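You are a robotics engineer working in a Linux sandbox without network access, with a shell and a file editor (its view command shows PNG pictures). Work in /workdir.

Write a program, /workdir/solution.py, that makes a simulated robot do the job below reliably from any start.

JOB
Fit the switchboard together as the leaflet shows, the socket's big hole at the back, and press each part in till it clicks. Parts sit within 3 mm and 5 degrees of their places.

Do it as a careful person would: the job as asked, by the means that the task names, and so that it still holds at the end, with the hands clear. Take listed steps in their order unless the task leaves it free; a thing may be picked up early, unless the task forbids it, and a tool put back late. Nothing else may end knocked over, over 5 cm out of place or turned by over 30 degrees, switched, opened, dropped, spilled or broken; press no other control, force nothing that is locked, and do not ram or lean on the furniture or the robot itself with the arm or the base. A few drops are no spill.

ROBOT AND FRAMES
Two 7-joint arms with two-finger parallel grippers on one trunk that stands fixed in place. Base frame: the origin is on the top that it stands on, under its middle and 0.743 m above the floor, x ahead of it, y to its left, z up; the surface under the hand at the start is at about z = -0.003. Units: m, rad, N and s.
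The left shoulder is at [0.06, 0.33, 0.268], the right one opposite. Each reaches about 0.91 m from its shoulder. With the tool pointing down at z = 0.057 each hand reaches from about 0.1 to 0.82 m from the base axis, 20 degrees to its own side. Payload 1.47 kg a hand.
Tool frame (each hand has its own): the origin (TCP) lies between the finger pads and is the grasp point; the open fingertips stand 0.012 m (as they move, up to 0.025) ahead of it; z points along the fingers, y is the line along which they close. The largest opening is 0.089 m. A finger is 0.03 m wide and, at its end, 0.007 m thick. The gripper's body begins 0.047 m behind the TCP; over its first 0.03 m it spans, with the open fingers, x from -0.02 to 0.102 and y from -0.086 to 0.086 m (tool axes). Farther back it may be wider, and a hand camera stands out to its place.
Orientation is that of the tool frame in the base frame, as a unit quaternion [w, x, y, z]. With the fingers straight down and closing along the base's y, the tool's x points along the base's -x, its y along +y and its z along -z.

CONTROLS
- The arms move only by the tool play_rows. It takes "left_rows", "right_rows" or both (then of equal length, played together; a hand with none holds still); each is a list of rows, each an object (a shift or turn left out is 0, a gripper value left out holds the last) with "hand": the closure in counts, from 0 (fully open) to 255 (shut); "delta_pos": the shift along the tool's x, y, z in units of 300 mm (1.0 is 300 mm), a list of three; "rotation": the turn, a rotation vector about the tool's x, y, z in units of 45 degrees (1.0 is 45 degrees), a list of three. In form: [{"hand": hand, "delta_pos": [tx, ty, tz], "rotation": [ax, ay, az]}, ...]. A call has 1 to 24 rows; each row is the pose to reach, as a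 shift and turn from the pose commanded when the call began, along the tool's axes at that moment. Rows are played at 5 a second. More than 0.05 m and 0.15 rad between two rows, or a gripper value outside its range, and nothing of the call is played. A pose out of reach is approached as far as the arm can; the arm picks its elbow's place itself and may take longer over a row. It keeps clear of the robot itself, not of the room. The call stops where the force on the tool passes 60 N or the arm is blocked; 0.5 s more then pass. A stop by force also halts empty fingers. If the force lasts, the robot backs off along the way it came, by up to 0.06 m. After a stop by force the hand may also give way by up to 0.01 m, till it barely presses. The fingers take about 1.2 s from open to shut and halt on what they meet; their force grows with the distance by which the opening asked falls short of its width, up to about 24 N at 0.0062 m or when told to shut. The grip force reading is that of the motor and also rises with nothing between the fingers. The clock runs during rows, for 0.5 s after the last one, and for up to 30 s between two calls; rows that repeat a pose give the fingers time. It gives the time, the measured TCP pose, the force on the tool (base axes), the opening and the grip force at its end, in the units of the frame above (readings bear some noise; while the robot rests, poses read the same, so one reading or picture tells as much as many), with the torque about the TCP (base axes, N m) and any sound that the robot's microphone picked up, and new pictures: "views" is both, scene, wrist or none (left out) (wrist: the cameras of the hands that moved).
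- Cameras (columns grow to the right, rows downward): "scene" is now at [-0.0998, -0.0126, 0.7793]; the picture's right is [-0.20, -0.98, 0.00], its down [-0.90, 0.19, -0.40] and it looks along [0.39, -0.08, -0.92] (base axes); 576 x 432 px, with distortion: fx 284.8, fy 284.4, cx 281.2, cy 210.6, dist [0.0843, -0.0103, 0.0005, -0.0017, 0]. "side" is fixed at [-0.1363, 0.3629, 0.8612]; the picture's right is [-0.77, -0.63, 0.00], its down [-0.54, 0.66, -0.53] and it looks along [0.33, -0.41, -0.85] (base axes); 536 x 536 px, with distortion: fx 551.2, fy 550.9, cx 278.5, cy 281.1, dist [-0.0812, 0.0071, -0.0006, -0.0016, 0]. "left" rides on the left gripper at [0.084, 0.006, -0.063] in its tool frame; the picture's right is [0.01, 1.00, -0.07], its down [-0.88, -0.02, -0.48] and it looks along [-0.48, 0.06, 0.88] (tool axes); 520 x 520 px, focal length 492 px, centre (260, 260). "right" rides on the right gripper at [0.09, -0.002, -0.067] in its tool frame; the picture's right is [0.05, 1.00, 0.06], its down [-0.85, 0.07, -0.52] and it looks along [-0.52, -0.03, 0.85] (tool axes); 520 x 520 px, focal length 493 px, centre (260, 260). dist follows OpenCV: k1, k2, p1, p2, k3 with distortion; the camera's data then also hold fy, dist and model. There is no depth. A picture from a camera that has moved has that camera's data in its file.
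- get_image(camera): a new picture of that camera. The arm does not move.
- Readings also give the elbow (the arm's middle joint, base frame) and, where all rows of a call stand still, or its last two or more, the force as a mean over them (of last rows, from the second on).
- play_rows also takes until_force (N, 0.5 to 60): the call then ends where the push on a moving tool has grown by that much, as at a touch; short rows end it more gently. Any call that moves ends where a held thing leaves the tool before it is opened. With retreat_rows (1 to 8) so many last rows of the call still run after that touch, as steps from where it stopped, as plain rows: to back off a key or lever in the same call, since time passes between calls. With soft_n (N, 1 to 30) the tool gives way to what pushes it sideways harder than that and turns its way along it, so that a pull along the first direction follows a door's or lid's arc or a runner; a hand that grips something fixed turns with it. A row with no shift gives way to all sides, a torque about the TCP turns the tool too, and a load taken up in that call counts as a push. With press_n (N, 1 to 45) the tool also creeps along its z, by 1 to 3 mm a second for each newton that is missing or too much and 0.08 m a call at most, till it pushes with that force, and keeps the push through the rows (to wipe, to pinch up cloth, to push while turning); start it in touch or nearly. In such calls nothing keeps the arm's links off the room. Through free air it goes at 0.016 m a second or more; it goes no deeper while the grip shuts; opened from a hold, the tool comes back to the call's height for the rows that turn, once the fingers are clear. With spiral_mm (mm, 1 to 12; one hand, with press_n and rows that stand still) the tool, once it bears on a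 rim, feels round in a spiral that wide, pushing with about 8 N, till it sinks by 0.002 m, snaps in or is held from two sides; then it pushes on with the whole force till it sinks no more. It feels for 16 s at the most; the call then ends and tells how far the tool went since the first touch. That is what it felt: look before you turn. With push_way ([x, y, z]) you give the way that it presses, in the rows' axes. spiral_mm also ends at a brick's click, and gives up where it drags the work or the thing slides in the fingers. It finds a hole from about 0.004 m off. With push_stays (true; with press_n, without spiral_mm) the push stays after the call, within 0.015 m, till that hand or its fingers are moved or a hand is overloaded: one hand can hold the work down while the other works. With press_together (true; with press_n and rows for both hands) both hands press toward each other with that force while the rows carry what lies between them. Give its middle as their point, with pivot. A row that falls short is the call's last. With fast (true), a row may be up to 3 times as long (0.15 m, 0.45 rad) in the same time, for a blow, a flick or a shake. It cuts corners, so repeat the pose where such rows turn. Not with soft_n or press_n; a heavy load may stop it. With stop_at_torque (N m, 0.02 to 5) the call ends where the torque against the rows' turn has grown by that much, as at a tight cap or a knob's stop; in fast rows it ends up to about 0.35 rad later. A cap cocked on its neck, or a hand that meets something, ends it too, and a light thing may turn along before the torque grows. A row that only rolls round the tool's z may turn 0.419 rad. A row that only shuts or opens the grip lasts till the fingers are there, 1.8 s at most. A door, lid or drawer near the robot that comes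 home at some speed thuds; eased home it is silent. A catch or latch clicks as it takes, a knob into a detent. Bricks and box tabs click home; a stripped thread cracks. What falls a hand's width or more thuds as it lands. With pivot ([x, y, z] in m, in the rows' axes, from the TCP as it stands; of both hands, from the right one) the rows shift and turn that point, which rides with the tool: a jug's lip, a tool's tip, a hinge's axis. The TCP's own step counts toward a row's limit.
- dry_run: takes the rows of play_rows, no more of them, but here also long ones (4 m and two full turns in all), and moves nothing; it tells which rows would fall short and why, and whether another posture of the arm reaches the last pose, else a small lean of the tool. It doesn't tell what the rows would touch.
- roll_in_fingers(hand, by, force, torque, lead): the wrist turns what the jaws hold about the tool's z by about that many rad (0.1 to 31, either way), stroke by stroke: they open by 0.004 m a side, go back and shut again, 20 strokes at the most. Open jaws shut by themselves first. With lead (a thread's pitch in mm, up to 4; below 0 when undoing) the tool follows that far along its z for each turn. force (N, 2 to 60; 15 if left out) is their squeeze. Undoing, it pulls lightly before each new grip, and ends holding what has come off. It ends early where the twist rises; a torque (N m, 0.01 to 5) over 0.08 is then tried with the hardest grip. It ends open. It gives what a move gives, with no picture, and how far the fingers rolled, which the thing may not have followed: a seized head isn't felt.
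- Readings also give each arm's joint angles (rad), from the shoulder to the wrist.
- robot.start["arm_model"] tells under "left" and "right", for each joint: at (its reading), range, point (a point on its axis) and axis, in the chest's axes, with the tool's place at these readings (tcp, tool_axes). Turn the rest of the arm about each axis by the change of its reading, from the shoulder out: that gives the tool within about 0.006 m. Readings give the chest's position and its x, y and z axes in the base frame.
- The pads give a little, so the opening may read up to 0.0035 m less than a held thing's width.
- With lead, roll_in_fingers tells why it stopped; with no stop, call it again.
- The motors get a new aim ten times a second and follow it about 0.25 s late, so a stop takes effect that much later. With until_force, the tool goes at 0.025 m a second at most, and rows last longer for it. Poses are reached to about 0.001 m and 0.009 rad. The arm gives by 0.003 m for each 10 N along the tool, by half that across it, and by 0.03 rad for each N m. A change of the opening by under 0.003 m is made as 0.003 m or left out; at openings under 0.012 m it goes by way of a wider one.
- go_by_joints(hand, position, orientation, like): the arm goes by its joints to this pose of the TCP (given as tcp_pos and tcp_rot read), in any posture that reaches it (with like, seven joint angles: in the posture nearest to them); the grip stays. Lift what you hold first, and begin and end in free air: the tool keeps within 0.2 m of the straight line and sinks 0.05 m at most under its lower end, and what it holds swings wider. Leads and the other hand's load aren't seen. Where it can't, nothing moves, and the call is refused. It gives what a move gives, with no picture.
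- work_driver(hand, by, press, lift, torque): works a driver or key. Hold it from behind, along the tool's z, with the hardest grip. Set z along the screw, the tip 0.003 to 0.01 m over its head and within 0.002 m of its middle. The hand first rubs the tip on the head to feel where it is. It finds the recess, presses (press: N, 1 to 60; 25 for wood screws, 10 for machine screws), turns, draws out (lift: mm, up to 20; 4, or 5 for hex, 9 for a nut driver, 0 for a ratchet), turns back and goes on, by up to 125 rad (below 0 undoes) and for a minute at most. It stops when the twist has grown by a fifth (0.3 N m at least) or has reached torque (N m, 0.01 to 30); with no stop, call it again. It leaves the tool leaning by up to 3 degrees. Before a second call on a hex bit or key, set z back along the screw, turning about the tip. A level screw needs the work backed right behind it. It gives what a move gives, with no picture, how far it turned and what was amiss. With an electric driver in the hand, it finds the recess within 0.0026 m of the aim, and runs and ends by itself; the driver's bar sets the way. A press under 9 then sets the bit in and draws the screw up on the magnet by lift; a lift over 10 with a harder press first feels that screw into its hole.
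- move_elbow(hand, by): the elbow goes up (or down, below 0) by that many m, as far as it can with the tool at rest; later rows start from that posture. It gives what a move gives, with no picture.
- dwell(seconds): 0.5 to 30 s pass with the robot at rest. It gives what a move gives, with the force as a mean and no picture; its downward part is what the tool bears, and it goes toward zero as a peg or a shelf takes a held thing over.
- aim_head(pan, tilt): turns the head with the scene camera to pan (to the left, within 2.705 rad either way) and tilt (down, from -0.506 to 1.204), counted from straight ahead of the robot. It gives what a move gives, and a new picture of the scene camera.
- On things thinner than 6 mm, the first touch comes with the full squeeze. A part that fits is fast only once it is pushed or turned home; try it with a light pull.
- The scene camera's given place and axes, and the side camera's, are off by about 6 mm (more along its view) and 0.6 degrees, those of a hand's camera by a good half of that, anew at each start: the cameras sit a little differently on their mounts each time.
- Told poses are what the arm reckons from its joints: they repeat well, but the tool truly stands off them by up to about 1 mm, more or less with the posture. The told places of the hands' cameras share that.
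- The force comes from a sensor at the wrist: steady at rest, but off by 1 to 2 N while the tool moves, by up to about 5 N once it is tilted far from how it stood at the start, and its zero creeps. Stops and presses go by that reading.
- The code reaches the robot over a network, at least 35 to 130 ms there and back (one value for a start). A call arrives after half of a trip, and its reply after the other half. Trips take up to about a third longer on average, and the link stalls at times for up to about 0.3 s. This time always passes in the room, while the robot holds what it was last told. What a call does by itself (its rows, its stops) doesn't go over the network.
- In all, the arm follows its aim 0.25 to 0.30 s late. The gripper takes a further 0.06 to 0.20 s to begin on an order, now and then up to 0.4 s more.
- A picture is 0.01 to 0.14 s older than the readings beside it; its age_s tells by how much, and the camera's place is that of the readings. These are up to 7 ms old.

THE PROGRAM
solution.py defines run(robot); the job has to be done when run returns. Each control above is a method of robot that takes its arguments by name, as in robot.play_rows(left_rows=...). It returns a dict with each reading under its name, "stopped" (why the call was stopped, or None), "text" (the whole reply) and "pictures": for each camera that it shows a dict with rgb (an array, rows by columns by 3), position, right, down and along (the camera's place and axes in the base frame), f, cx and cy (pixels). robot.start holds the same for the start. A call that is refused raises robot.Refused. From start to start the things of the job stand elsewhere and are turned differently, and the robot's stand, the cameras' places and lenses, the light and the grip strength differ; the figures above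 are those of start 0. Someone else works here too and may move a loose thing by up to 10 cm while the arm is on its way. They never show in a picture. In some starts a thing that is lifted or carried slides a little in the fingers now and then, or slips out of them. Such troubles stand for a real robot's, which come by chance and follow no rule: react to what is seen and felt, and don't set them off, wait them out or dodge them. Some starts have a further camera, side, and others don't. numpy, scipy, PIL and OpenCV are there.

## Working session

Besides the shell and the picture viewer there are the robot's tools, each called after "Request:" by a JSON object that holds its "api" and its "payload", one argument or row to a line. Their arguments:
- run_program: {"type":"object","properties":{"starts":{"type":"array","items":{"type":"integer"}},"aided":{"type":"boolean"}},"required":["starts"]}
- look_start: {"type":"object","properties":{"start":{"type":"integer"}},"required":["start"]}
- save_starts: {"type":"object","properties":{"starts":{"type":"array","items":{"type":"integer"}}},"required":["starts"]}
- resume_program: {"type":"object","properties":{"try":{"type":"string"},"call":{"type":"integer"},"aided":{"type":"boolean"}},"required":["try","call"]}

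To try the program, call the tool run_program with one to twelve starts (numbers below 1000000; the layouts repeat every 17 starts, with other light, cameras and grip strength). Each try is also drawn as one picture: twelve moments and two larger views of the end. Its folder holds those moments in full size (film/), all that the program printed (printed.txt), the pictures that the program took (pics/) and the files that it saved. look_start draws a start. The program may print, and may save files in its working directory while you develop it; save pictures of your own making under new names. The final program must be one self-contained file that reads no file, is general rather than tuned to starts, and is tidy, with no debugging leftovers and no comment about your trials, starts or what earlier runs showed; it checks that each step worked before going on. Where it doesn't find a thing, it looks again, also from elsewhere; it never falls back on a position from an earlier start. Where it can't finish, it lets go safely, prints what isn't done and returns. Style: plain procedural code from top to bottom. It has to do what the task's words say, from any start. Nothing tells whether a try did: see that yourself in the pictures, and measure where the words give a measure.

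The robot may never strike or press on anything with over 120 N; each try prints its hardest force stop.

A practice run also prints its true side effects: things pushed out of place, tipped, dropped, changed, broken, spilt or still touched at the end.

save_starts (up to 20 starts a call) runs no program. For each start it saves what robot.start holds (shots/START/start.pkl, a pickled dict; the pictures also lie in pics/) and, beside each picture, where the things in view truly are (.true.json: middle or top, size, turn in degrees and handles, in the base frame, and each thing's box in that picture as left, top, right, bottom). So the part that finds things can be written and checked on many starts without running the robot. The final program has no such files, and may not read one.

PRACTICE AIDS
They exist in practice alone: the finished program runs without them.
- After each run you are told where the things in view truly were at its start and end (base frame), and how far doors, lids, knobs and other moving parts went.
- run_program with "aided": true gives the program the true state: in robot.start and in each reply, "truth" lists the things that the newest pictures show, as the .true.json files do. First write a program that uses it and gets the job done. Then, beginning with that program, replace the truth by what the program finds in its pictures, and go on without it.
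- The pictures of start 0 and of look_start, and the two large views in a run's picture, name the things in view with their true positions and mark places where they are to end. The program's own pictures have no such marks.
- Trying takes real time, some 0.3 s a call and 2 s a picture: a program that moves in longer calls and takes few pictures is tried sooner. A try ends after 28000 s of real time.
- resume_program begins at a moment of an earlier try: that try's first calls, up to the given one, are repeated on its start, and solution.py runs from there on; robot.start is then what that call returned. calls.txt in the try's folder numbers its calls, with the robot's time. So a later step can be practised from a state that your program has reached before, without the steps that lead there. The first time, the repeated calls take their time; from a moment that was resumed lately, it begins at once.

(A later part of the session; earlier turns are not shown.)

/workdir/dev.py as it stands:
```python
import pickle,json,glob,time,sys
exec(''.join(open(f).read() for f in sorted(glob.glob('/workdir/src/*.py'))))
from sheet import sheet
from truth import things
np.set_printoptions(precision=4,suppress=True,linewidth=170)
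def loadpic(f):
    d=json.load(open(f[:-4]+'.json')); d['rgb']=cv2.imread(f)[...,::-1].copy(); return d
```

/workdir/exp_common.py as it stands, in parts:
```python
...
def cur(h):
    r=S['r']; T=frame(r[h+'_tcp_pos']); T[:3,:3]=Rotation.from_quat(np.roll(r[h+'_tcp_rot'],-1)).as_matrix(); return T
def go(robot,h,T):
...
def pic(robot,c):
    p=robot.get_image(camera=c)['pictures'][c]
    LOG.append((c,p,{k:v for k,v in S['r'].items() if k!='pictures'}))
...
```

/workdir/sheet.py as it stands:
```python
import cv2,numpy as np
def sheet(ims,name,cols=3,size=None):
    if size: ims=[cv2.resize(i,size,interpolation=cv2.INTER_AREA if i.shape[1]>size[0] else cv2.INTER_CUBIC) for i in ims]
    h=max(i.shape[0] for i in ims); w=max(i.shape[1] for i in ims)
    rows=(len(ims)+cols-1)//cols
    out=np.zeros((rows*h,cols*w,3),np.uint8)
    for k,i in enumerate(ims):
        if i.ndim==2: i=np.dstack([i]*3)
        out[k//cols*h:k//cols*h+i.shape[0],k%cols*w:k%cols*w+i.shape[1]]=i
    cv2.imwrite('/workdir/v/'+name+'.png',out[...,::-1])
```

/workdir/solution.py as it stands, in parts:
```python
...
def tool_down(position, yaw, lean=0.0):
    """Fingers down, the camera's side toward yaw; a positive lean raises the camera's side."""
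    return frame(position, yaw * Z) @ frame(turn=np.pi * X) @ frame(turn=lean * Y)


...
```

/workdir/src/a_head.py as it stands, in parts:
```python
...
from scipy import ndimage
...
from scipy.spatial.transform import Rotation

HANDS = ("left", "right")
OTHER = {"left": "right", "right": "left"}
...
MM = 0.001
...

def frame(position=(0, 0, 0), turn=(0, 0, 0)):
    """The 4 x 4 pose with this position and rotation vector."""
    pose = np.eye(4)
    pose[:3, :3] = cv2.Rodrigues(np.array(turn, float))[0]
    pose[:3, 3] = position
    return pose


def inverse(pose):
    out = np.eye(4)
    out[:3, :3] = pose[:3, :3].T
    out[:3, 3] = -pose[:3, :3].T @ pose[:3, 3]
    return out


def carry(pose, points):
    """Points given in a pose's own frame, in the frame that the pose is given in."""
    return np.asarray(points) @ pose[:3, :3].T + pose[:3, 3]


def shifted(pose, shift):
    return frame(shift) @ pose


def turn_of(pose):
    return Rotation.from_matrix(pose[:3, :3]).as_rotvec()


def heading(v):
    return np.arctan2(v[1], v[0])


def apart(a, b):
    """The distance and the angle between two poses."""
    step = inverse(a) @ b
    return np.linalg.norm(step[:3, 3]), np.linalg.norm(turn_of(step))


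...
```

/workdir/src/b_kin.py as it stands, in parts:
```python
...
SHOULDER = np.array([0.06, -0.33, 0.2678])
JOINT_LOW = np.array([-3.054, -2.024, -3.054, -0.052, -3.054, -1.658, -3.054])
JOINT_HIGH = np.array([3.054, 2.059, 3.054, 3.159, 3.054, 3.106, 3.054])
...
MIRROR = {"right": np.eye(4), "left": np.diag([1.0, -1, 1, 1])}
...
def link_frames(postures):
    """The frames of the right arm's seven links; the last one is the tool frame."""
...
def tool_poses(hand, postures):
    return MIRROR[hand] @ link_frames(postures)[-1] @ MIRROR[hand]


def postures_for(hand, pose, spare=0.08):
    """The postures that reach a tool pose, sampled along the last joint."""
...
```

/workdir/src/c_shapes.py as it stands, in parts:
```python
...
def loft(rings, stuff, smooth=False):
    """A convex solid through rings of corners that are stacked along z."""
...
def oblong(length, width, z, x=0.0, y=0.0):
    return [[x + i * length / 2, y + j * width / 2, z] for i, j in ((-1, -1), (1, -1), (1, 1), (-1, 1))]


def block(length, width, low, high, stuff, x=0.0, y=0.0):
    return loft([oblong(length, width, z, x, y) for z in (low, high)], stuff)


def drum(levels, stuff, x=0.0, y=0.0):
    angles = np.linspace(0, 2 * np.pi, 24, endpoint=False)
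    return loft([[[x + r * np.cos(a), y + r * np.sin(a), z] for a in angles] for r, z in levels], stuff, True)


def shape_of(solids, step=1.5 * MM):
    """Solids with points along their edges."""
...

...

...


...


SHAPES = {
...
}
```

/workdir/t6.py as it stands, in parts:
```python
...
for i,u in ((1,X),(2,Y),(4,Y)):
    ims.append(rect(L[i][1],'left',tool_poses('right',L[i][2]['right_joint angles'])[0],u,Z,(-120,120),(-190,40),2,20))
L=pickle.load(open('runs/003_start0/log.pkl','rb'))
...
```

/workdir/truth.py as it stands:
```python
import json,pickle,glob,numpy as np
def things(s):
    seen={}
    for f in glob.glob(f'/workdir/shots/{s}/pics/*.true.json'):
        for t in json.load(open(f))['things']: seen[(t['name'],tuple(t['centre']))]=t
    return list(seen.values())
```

View /workdir/v/a.png

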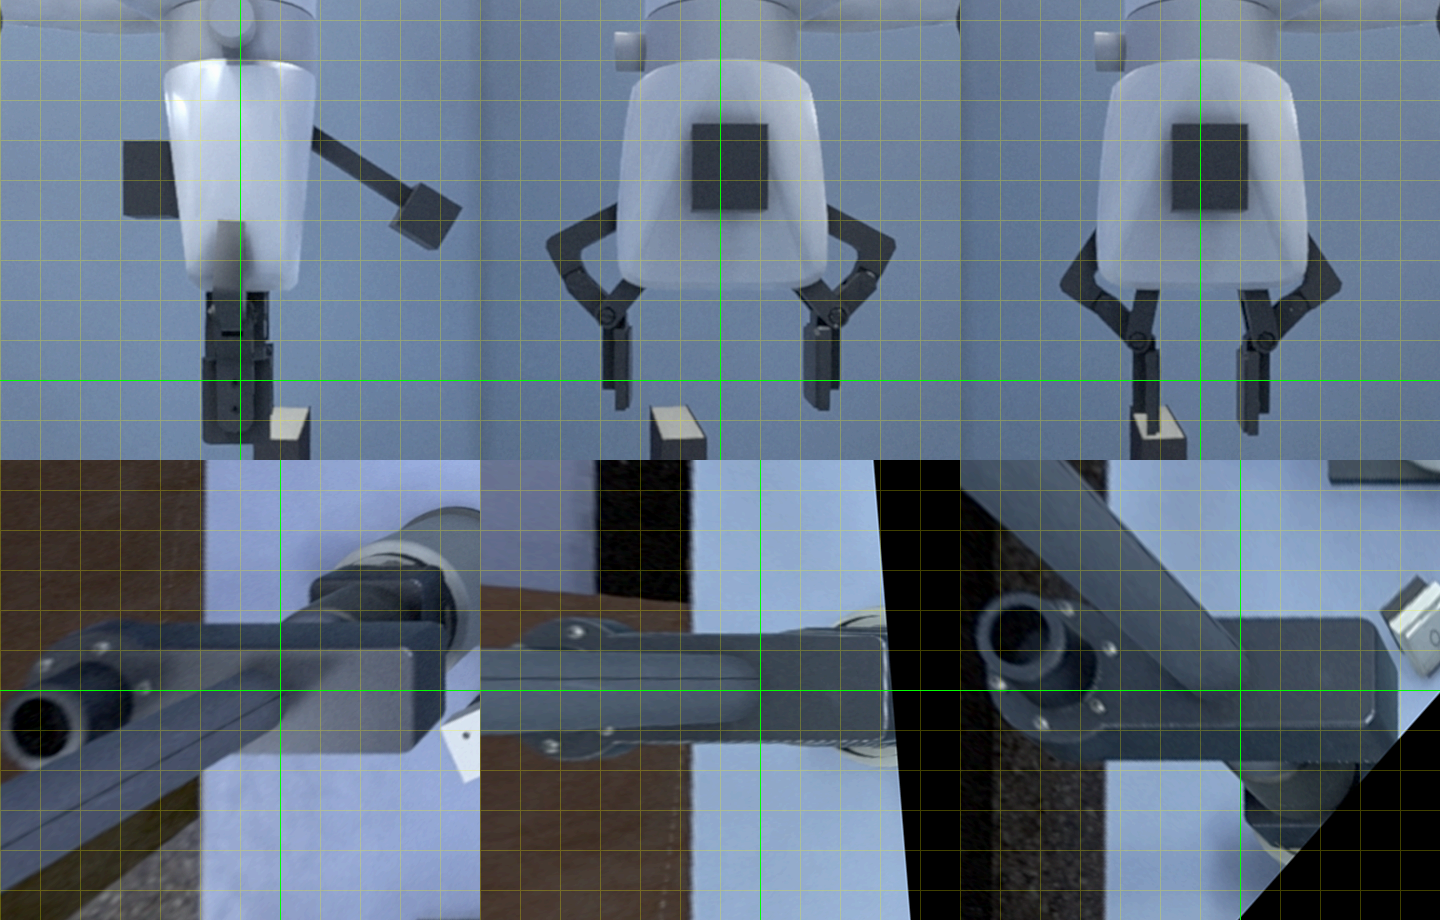

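```bash
cd /workdir; cat > src/d_body.py <<'EOF'
# ---------------------------------------------------------------- what is known of the world

world = {}


def begin(robot):
    start = robot.start
    world.clear()
    world.update(robot=robot, now=dict(start), table=-0.004, scale=1.0, parts=[], walls=[], leaflet=None,
                 room=None, views=[], random=np.random.default_rng(0), aim={}, mount={}, trued={},
                 held=dict.fromkeys(HANDS), fix={camera: np.eye(4) for camera in HANDS + ("scene",)})
    for hand in HANDS:
        world["aim"][hand] = tool_pose(hand)
        world["mount"][hand] = inverse(tool_pose(hand)) @ told_pose(start["pictures"][hand])


def tool_pose(hand):
    now = world["now"]
    return frame(now[hand + "_tcp_pos"], Rotation.from_quat(np.roll(now[hand + "_tcp_rot"], -1)).as_rotvec())


def told_pose(picture):
    axes = np.c_[picture["right"], picture["down"], picture["along"]]
    return frame(picture["position"], Rotation.from_matrix(axes).as_rotvec())


def posture_now(hand):
    return np.array(world["now"][hand + "_joint angles"])


def gap_now(hand):
    return world["now"][hand + "_finger_gap"]


# ---------------------------------------------------------------- the robot's bulk
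# Balls (x, y, z, radius), written in mm in the links' frames.

def beads(*stops, step=40.0):
    """Balls strung along a path."""
    stops = np.array(stops, float)
    runs = [np.linspace(a, b, int(np.linalg.norm(b[:3] - a[:3]) / step) + 1, endpoint=False)
            for a, b in zip(stops, stops[1:])]
    return np.vstack(runs + [stops[-1:]]) * MM


FULL_GAP = 0.0888
FINGER_HALF_WIDTH = 0.015
LINK_BALLS = [
    beads((0, 0, -230, 50), (0, 0, -10, 52), (0, 30, 0, 52)),
    beads((0, 74, -10, 52), (0, 74, 120, 52), (0, 0, 110, 50), (0, 0, 190, 46)),
    beads((0, 0, -70, 45), (52, 18, 0, 50)),
    beads((0, -50, 0, 48), (-77, -48, 40, 48), (-77, -40, 90, 46), (-77, 0, 75, 48), (-77, 0, 170, 46)),
    beads((0, 0, -150, 44), (0, -48, -95, 40), (0, -48, -5, 42)),
    beads((0, 14, 0, 46), (-76, 8, 0, 48), (-76, 0, 40, 42), (-76, 0, 78, 42)),
]
GRIPPER_BALLS = np.vstack([beads((0, side * 16, -130, 36), (0, side * 24, -70, 30), step=25) for side in (-1, 1)]
                          + [beads((-37, 0, -100, 27)), beads((45, 0, -115, 12), (70, 0, -97, 12), step=20)])
MAST_BALLS = np.vstack([beads((0, 0, 15, 54), (0, 0, 60, 40)), beads((0, 0, 120, 22), (-40, 0, 700, 24), step=25),
                        beads((-70, 0, 790, 100))])
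STAND_BOXES = [(frame([-0.018, 0, 0.1]), np.array([0.094, 0.028, 0.012]))] + [
    (frame([0.05, side * 0.33, 0]), np.array([0.085, 0.07, 0.008])) for side in (-1, 1)]
PARKED = np.array([1.8, -0.3, 0.0, 0.9, 0.0, -0.6, 0.0])
ROOM_CORNER, ROOM_CELL, ROOM_CELLS = np.array([-0.3, -1.1, 0.0]), 0.01, (125, 220, 45)
TALLEST = 0.29


def tip_reach(gap):
    """How far the fingertips stand ahead of the TCP."""
    return np.interp(gap, [0, 0.02, 0.04, 0.06, 0.075, FULL_GAP], [0.0243, 0.0252, 0.024, 0.021, 0.0172, 0.012])


def hand_balls(hand, gap):
    """The gripper with its camera and knuckles, and apart from them its fingers."""
    half, tip = gap / 2 / MM, tip_reach(gap) / MM
    knuckle = (np.interp(half, [0, 20, 44], [41, 61, 78]), np.interp(half, [0, 20, 44], [-38, -47, -66]))
    bulk = [GRIPPER_BALLS, np.r_[carry(world["mount"][hand], -0.013 * Z), 0.02]]
    fingers = []
    for side in (-1, 1):
        bulk.append(beads((0, side * 45, -80, 10), (0, side * knuckle[0], knuckle[1], 11),
                          (0, side * (half + 11), tip - 46, 13), step=14))
        for x in (-1, 0, 1):
            fingers += [beads((11.5 * x, side * (half + 3.5), tip - 3.5, 4), (9 * x, side * (half + 7), tip - 14, 7),
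                              (9 * x, side * (half + 8), tip - 40, 8), step=12)]
    return np.vstack(bulk), np.vstack(fingers)


def placed(poses, balls):
    """Balls carried along by each of the poses."""
    centres = balls[:, :3] @ poses[:, :3, :3].transpose(0, 2, 1) + poses[:, None, :3, 3]
    return np.concatenate([centres, np.broadcast_to(balls[:, 3:], centres.shape[:2] + (1,))], 2)


def arm_balls(hand, postures):
    return [placed(MIRROR[hand] @ poses, balls) for poses, balls in zip(link_frames(postures), LINK_BALLS)]


def ball_gaps(balls, others):
    a, b = balls[..., :3], others[..., :3]
    squares = (a ** 2).sum(-1)[..., None] + (b ** 2).sum(-1)[..., None, :] - 2 * a @ np.swapaxes(b, -1, -2)
    return (np.sqrt(np.abs(squares)) - balls[..., 3:] - others[..., None, :, 3]).min((1, 2))


def box_gaps(balls, boxes):
    gaps = np.ones(len(balls))
    for pose, half in boxes:
        outside = np.abs((balls[..., :3] - pose[:3, 3]) @ pose[:3, :3]) - half
        gaps = np.minimum(gaps, (np.linalg.norm(outside.clip(0, None), axis=2) - balls[..., 3]).min(1))
    return gaps


def room_gaps(balls):
    """The distance to the walls, the leaflet and whatever else stands about."""
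    centres, radii = balls[..., :3], balls[..., 3]
    if world["room"] is None:
        return np.ones(len(balls))
    cells = np.moveaxis((centres - ROOM_CORNER) / ROOM_CELL, -1, 0)
    gaps = np.maximum(ndimage.map_coordinates(world["room"], cells, order=1, mode="nearest"), centres[..., 2] - TALLEST)
    for normal, offset in world["walls"]:
        gaps = np.minimum(gaps, offset - centres[..., :2] @ normal)
    return np.minimum((gaps - radii).min(1), box_gaps(balls, world["leaflet"]["boxes"] if world["leaflet"] else []))


def part_box(part):
    corners = SHAPES[part["kind"]]["corners"] * world["scale"]
    return part["pose"] @ frame((corners.min(0) + corners.max(0)) / 2), np.ptp(corners, axis=0) / 2


def part_boxes(apart_from=()):
    skipped = [id(part) for part in apart_from] + [id(held["part"]) for held in world["held"].values() if held]
    return [part_box(part) for part in world["parts"] if part["pose"] is not None and id(part) not in skipped]


def hand_clearance(hand, poses, gap, touching=()):
    """The room to spare round the hand at these tool poses; the fingers may touch the parts named."""
    bulk, fingers = (placed(poses, balls) for balls in hand_balls(hand, gap))
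    whole = np.concatenate([bulk, fingers], 1)
    return np.min([(bulk[..., 2] - bulk[..., 3]).min(1) - world["table"] - 0.006,
                   box_gaps(bulk, part_boxes(touching)) - 0.004,
                   3 * box_gaps(fingers, part_boxes(touching)),
                   box_gaps(whole, STAND_BOXES) - 0.005, ball_gaps(whole, MAST_BALLS) - 0.005,
                   room_gaps(bulk) - 0.005, 2 * room_gaps(fingers)], axis=0)


def arm_clearance(hand, postures, gap, other_posture):
    """The room to spare round the arm in these postures, and between the hand and the arms."""
    links = arm_balls(hand, postures)
    bulk = placed(tool_poses(hand, postures), hand_balls(hand, gap)[0])
    moving, outer = np.concatenate(links[1:], 1), np.concatenate(links[4:] + [bulk], 1)
    other = np.concatenate(arm_balls(OTHER[hand], other_posture), 1)[0]
    return np.min([(moving[..., 2] - moving[..., 3]).min(1) - world["table"] - 0.05,
                   room_gaps(moving) - 0.015, box_gaps(moving, STAND_BOXES[:1]) - 0.01,
                   ball_gaps(moving, MAST_BALLS) - 0.01,
                   ball_gaps(np.concatenate([moving, bulk], 1), other) - 0.015,
                   ball_gaps(outer, np.concatenate(links[:2], 1)) - 0.015,
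                   ball_gaps(bulk, np.concatenate(links[2:5], 1)) - 0.01], axis=0)


EOF
cat > src/e_motion.py <<'EOF'
# ---------------------------------------------------------------- moving

def call(control, **arguments):
    reply = getattr(world["robot"], control)(**arguments)
    world["now"].update(reply)
    return reply


def tightness(clearance):
    return np.where(clearance < 0, np.inf, (1 - clearance / 0.025).clip(0, None) ** 2)


def strain(postures):
    """Least for an elbow that stands high, with all joints well inside their ranges."""
    spare = np.minimum(postures - JOINT_LOW, JOINT_HIGH - postures)
    upper = link_frames(postures)[2]
    return (3 * upper[:, 2, 1] ** 2 + (postures ** 2) @ [0.02, 0.15, 0.15, 0, 0.12, 0, 0.01]
            + ((1 - spare / 0.3).clip(0, None) ** 2).sum(1))


def reach(hand, poses, gap, touching=()):
    """The cost of passing through these nearby poses, and the best posture for the first; inf if there is none."""
    cost = tightness(hand_clearance(hand, np.array(poses), gap, touching).min())
    if cost == np.inf:
        return np.inf, None
    first = postures_for(hand, poses[0])
    first = first[np.argsort(strain(first))[:30:2]]
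    costs, postures = np.full(len(first), cost), first
    for pose in poses:
        options = postures_for(hand, pose)
        if not len(options):
            return np.inf, None
        steps = np.abs(postures[:, None] - options).max(2)
        postures = options[steps.argmin(1)]
        costs += np.where(steps.min(1) < 0.6, 0, np.inf)
        costs += (strain(postures) + tightness(arm_clearance(hand, postures, gap, PARKED))) / len(poses)
    return costs.min(), first[costs.argmin()]


def travel_clearance(hand, postures):
    poses, gap, held = tool_poses(hand, postures), gap_now(hand), world["held"][hand]
    lowest = hand_balls(hand, gap)[1]
    if held:
        points = carry(held["in_hand"], SHAPES[held["part"]["kind"]]["points"][::8] * world["scale"])
        lowest = np.vstack([lowest, np.c_[points, np.full(len(points), 2 * MM)]])
    lowest = placed(poses, lowest)
    return np.min([hand_clearance(hand, poses, gap), arm_clearance(hand, postures, gap, posture_now(OTHER[hand])),
                   lowest[..., 2].min(1) - world["table"] - 0.035, room_gaps(lowest), ball_gaps(lowest, MAST_BALLS),
                   box_gaps(lowest, part_boxes() + STAND_BOXES)], axis=0)


def leg_is_clear(hand, start, end):
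    """Whether the straight way in joint space is free; near its ends it may be as tight as they are."""
    length = np.abs(end - start).max()
    along = np.linspace(0, 1, int(length / 0.04) + 2)
    clearance = travel_clearance(hand, start + along[:, None] * (end - start))
    needed = np.minimum(clearance[0] + 0.02 * length * along, clearance[-1] + 0.02 * length * (1 - along))
    return (clearance >= np.minimum(needed - 0.003, 0.012)).all()


def waypoints(hand, ends, scatter):
    """Free postures that a way between two postures might pass through."""
    stops = []
    for end in ends:
        for rise in (0.06, 0.13, 0.2, 0.3):
            options = postures_for(hand, shifted(tool_poses(hand, end)[0], rise * Z))
            stops += sorted(options, key=lambda option: np.abs(option - end).sum())[:1]
    for share in (0, 0.5, 1):
        middle = ends[0] + share * (ends[1] - ends[0])
        bearing = heading(link_frames(middle)[4][0, :3, 3] - SHOULDER)
        for lean, bend in ((-0.2, 2.55), (-0.35, 2.45), (-0.45, 2.1), (-0.4, 1.7)):
            stops.append([bearing, lean, 0, bend, 0, np.pi - lean - bend, middle[6]])
    stops = np.array(stops)
    extra = stops[world["random"].integers(len(stops), size=scatter)] + world["random"].normal(0, 0.3, (scatter, 7))
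    stops = np.vstack([stops, extra]).clip(JOINT_LOW + 0.1, JOINT_HIGH - 0.1)
    return stops[travel_clearance(hand, stops) > 0.008]


def find_way(hand, goal, scatter):
    """The shortest chain of free legs from the present posture to the goal, or None."""
    ends = np.array([posture_now(hand), goal])
    nodes = np.vstack([ends, waypoints(hand, ends, scatter)])
    places = tool_poses(hand, nodes)[:, :3, 3]
    lengths = (0.2 + np.abs(nodes[:, None] - nodes).max(2) + 4 * np.linalg.norm(places[:, None] - places, axis=2))
    checked = set()
    for _ in range(150):
        before = dijkstra(lengths, indices=1, return_predecessors=True)[1]
        if before[0] < 0:
            return None
        chain = [0]
        while chain[-1] != 1:
            chain.append(before[chain[-1]])
        for a, b in zip(chain, chain[1:]):
            if (a, b) not in checked and not leg_is_clear(hand, nodes[a], nodes[b]):
                lengths[a, b] = lengths[b, a] = 0
                break
            checked.add((a, b))
        else:
            return nodes[chain]
    return None


def go_leg(hand, start, end):
    """Go straight in joint space, in pieces along which the tool keeps near its straight line."""
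    poses = tool_poses(hand, np.linspace(start, end, 15))
    path = poses[:, :3, 3]
    strays = np.linalg.norm(path - np.linspace(path[0], path[-1], 15), axis=1).max() > 0.15
    if strays or path[:, 2].min() < path[[0, -1], 2].min() - 0.03:
        return go_leg(hand, start, (start + end) / 2) and go_leg(hand, (start + end) / 2, end)
    try:
        reply = call("go_by_joints", hand=hand, position=path[-1].tolist(), like=end.tolist(),
                     orientation=np.roll(Rotation.from_matrix(poses[-1, :3, :3]).as_quat(), 1).tolist())
    except world["robot"].Refused:
        return False
    world["aim"][hand] = poses[-1]
    return not reply["stopped"] and np.abs(posture_now(hand) - end).max() < 0.35


def travel(hand, goal):
    """Bring the arm into a posture by a free way; tells whether the tool got there."""
    for scatter in (0, 25, 60):
        way = find_way(hand, goal, scatter)
        if way is not None:
            all(go_leg(hand, a, b) for a, b in zip(way, way[1:]))
            distance, angle = apart(tool_pose(hand), tool_poses(hand, goal)[0])
            if distance < 0.005 and angle < 0.03:
                return True
    return False


def park(hand):
    """Stand the arm upright over its foot, out of the other one's way."""
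    return np.abs(posture_now(hand) - PARKED).max() < 0.5 or travel(hand, PARKED)


def work_at(hand, posture):
    return park(OTHER[hand]) and travel(hand, posture)


def slide(hand, pose, step=0.02, still=0, **options):
    """Move the tool along a straight line."""
    distance, angle = apart(world["aim"][hand], tool_pose(hand))
    start = world["aim"][hand] if distance < 0.002 and angle < 0.02 else tool_pose(hand)
    distance, angle = apart(start, pose)
    count = min(int(max(distance / step, angle / 0.1)) + 1, 24 - still)
    change = inverse(start) @ pose
    rows = [{"delta_pos": (share * change[:3, 3] / 0.3).tolist(),
             "rotation": (share * turn_of(change) / (np.pi / 4)).tolist()}
            for share in np.minimum(np.arange(1, count + still + 1) / count, 1)]
    reply = call("play_rows", **{hand + "_rows": rows}, **options)
    world["aim"][hand] = tool_pose(hand) if reply["stopped"] else pose
    return reply


def set_gap(hand, gap):
    closure = int(np.clip(round(255 * (1 - gap / FULL_GAP)), 0, 255))
    return call("play_rows", **{hand + "_rows": [{"hand": closure}] * 2})


EOF
python3 - <<'EOF'
s=open('/workdir/src/a_head.py').read()
s=s.replace("from scipy.spatial.transform","from scipy.sparse.csgraph import dijkstra\nfrom scipy.spatial.transform")
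open('/workdir/src/a_head.py','w').write(s)
s=open('/workdir/src/c_shapes.py').read()
s+='''# The parts in mm at their nominal size, each standing on its origin. The board's x runs from the
# wide bay to the dimmer's, so its y points away from the label FRONT, to where the big hole belongs.

PITCH, BOARD_TOP, BAY_FLOOR, CAP_FOOT, CAP_TOP = 23.5, 32.0, 9.7, 20.0, 30.0
BAYS = PITCH * np.array([-2, -0.5, 0.5, 1.5, 2.5])
SOCKET_HOLES = [(3.6, 0.0, 11.0), (2.6, -9.5, -8.0), (2.6, 9.5, -8.0)]


def module(width, stuff, fittings):
    body = width - 4.3
    rings = [oblong(body - 3, 31.1, 0), oblong(body, 34.1, 3.1), oblong(body, 34.1, CAP_FOOT)]
    return shape_of([block(width, 40, CAP_FOOT, CAP_TOP, stuff), loft(rings, "dark")] + fittings)


SHAPES = {
    "board": shape_of([block(190, 56, 0, BOARD_TOP, "grey")]
                      + [block(width, 35.1, BAY_FLOOR, BOARD_TOP, "hole", x)
                         for x, width in zip(BAYS, [43.2] + [19.7] * 4)]
                      + [block(140, 4.2, BAY_FLOOR - 1, BAY_FLOOR + 0.05, "copper", y=y) for y in (-9, 9)], 3 * MM),
    "socket": module(46.4, "white", [drum([(r, CAP_TOP - 1), (r, CAP_TOP + 0.05)], "dark", x, y)
                                     for r, x, y in SOCKET_HOLES]),
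    "switch": module(22.7, "white", [block(17.1, 33.4, CAP_TOP, 32, "white")]),
    "pilot light": module(22.7, "red", [block(13.9, 24.3, CAP_TOP, 31.5, "red")]),
    "dimmer": module(22.7, "blue", [drum([(3, CAP_TOP), (3, 37.3), (2, 38.5)], "steel")]),
    "cover": shape_of([block(190, 56, 0, 9, "brown"), block(142.6, 41.9, 0, 9, "hole")], 3 * MM),
    "knob": shape_of([drum([(9, 0), (9, 15)], "dark")]),
}


'''
open('/workdir/src/c_shapes.py','w').write(s)
EOF
cat > t4.py <<'EOF'
from dev import *
L=pickle.load(open('runs/003_start0/log.pkl','rb'))
class R: start=pickle.load(open('shots/0/start.pkl','rb'))
begin(R)
def draw(p,r,z=1.):
    I=cv2.resize(np.uint8(255*(p['rgb']/255)**.7),None,fx=z,fy=z,interpolation=cv2.INTER_CUBIC)
    R=np.c_[p['right'],p['down'],p['along']]
    K=np.array([[p['f'],0,p['cx']],[0,p.get('fy',p['f']),p['cy']],[0,0,1]])
    pr=lambda Q:cv2.projectPoints(Q,np.zeros(3),np.zeros(3),K,np.array(p.get('dist',[0.]*5)))[0][:,0]
    G=[(MAST_BALLS,(255,0,0))]
    for h in HANDS:
        q=r[h+'_joint angles']
        G+=[(np.concatenate(arm_balls(h,q),1)[0],(0,160,0)),(placed(tool_poses(h,q),np.vstack(hand_balls(h,.0888)))[0],(255,120,0))]
    for B,c in G:
        Q=(B[:,:3]-p['position'])@R
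        for u,q,b in zip(pr(Q),Q,B):
            if q[2]>.16 and abs(q[:2]/q[2]).max()<1.3: cv2.circle(I,tuple((u*z).astype(int)),int(z*b[3]/q[2]*p['f']),c,1)
    for T,hf in STAND_BOXES:
        for zz in (-1,1):
            Q=(carry(T,np.array([[-1,-1,zz],[1,-1,zz],[1,1,zz],[-1,1,zz]])*hf)-p['position'])@R
            if Q[:,2].min()>.1: cv2.polylines(I,[(pr(Q)*z).astype('i4')],True,(255,255,0))
    return I
sheet([draw(*L[i][1:])[::k,::k] for i,k in ((18,-1),(24,-1),(30,-1),(29,1),(28,1),(34,-1))],'a',3)
EOF
python3 t4.py
```

```text
(no output)
```

View /workdir/v/a.png

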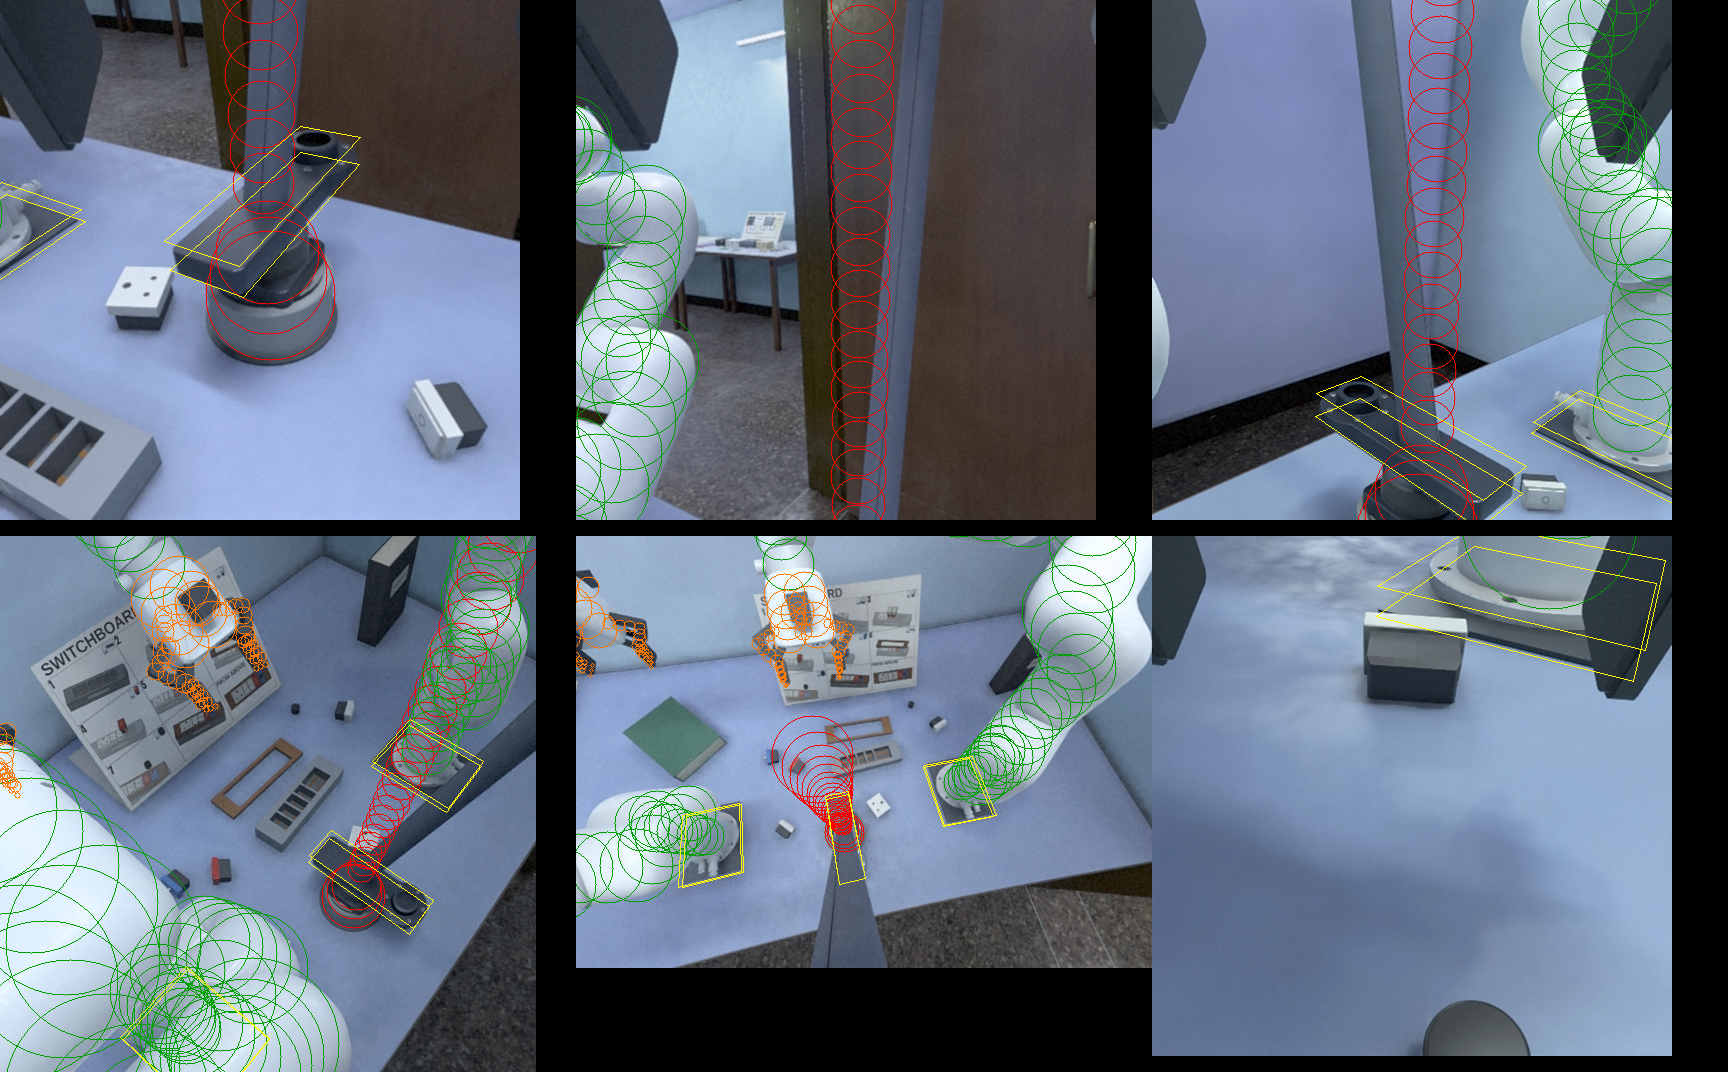

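```bash
cd /workdir; python3 - <<'EOF'
from dev import *
L=pickle.load(open('runs/003_start0/log.pkl','rb')); HE,_,_=pickle.load(open('he0.pkl','rb'))
for i,x,y in ((24,352,0),(24,300,519),(30,221,0),(30,261,400),(18,270,200)):
    T=told_pose(L[i][1])@HE[L[i][0]]; d=T[:3,:3]@[(259.5-x)/L[i][1]['f'],(259.5-y)/L[i][1]['f'],1]
    print(T[:3,3]-d*T[1,3]/d[1],-T[1,3]/d[1]/L[i][1]['f']*20)
EOF
cat > build.sh <<'EOF'
#!/bin/bash
# build.sh [extra files]: joins the sections into solution.py
cd /workdir; cat src/*.py "$@" > solution.py
EOF
chmod +x build.sh
sed -i 's/beads((0, 0, 120, 22), (-40, 0, 700, 24), step=25)/beads((-20, 0, 115, 21), (-135, 0, 720, 22), step=25)/; s/beads((-70, 0, 790, 100))/beads((-130, 0, 800, 100))/' src/d_body.py
cat > exp1.py <<'EOF'
import pickle,time
LOG=[]
def rec(c,r):
    LOG.append((c,r['pictures'][c],{k:v for k,v in world['now'].items() if k!='pictures'}))
def run(robot):
    begin(robot)
    for h in HANDS:
        T=tool_pose(h); slide(h,shifted(T,(0.38-T[2,3])*Z),0.04)
        t=time.process_time(); print('park',park(h),time.process_time()-t,posture_now(h),world['now']['time'])
    for pan in (-1.2,0,1.2):
        rec('scene',call('aim_head',pan=pan,tilt=1.1))
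    P=np.array([t['centre'] for t in robot.start['truth'] if 'ledger' not in t['name'] and 'leaf' not in t['name']])
    for h in HANDS:
        for x,y in ((0.2,0.08),(0.38,0.1),(0.36,0.32),(0.38,0.55)):
            y*=1 if h=='left' else -1
            if np.linalg.norm(P[:,:2]-[x,y],axis=1).min()>0.2: continue
            opts=[]
            for yaw in np.arange(0,6.2,0.52):
                T=tool_down([0,0,0],yaw,0.5); T[:3,3]=np.array([x,y,0.45])-carry(T,world['mount'][h][:3,3])
                opts.append(reach(h,[T],FULL_GAP))
            c,q=min(opts,key=lambda o:o[0])
            t=time.process_time(); ok=work_at(h,q); print(h,x,y,round(c,2),q.round(2),ok,round(time.process_time()-t,2),world['now']['time'])
            call('dwell',seconds=0.5)
            rec(h,call('get_image',camera=h))
    pickle.dump(LOG,open('log.pkl','wb'))
    print('.'*1500)
EOF
./build.sh exp1.py
```

```text
[-0.1646  0.      0.7091] 0.018306234990942073
[-0.0417  0.      0.261 ] 0.017244578920337088
[-0.0898  0.      0.4511] 0.01565617796026458
[-0.0138  0.      0.1404] 0.016328888201563387
[-0.0107  0.      0.1028] 0.014397595265716089
```

Request:
{"api": "run_program", "payload": {
  "starts": [13],
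  "aided": true
}}

```text
start 13: the program ran to its end; ended at 38 s after 20 calls; force stops 0; side effects: none; picture: runs/006_start13/film.png
truly, at the start (base frame, m): switchboard back middle [0.337, 0.533, 0.013], turned 58.0 degrees; socket module middle [0.475, 0.481, 0.012], turned 126.0 degrees; switch module middle [0.207, 0.283, 0.008], turned -32.0 degrees; switch module middle [0.495, 0.616, 0.008], turned 76.0 degrees; pilot light module middle [0.473, 0.385, 0.008], turned 153.0 degrees; dimmer module middle [0.375, 0.405, 0.009], turned 111.0 degrees; cover plate middle [0.26, 0.574, 0.002], turned 50.0 degrees; dimmer knob middle [0.507, 0.775, 0.005], turned 126.0 degrees; switchboard leaflet middle [0.136, 0.682, 0.128], turned 55.0 degrees
truly, at the end (base frame, m): switchboard back middle [0.337, 0.533, 0.013], turned 58.0 degrees; socket module middle [0.475, 0.481, 0.012], turned 126.0 degrees; switch module middle [0.207, 0.283, 0.008], turned -32.0 degrees; switch module middle [0.495, 0.616, 0.008], turned 76.0 degrees; pilot light module middle [0.473, 0.385, 0.008], turned 153.0 degrees; dimmer module middle [0.375, 0.405, 0.009], turned 111.0 degrees; cover plate middle [0.26, 0.574, 0.002], turned 50.0 degrees; dimmer knob middle [0.507, 0.775, 0.005], turned 126.0 degrees; switchboard leaflet middle [0.136, 0.682, 0.128], turned 55.0 degrees
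park True 0.024441449000000004 [ 1.735 -0.3    0.     0.902 -0.007 -0.599  0.072] 10.6
park True 0.03767811800000004 [ 1.752 -0.304 -0.003  0.908 -0.007 -0.604  0.056] 18.2
left 0.36 0.32 0.08 [-0.29 -0.21 -0.04  1.92  0.31  1.82 -2.43] True 0.02 29.9
left 0.38 0.55 0.08 [-0.29 -0.25  0.09  2.   -0.45  1.55  1.92] True 0.02 36.9
............................................................................................................................................................................................................................................................................................................................................................................................................................................................................................................................................................................................................................................................................................................................................................................................................................................................................................................................................................................................................................................................................................................................................................................................................................................................................................................................................................................................................................................................................................................................................................
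```

```bash
cd /workdir; sed -i 's/beads((-20, 0, 115, 21), (-135, 0, 720, 22), step=25)/beads((-7, 0, 115, 21), (-165, 0, 720, 21), step=25)/; s/beads((-130, 0, 800, 100))/beads((-150, 0, 800, 100))/' src/d_body.py; sed -i "s/print('.'\*1500)//" exp1.py; ./build.sh exp1.py
```

```text
(no output)
```

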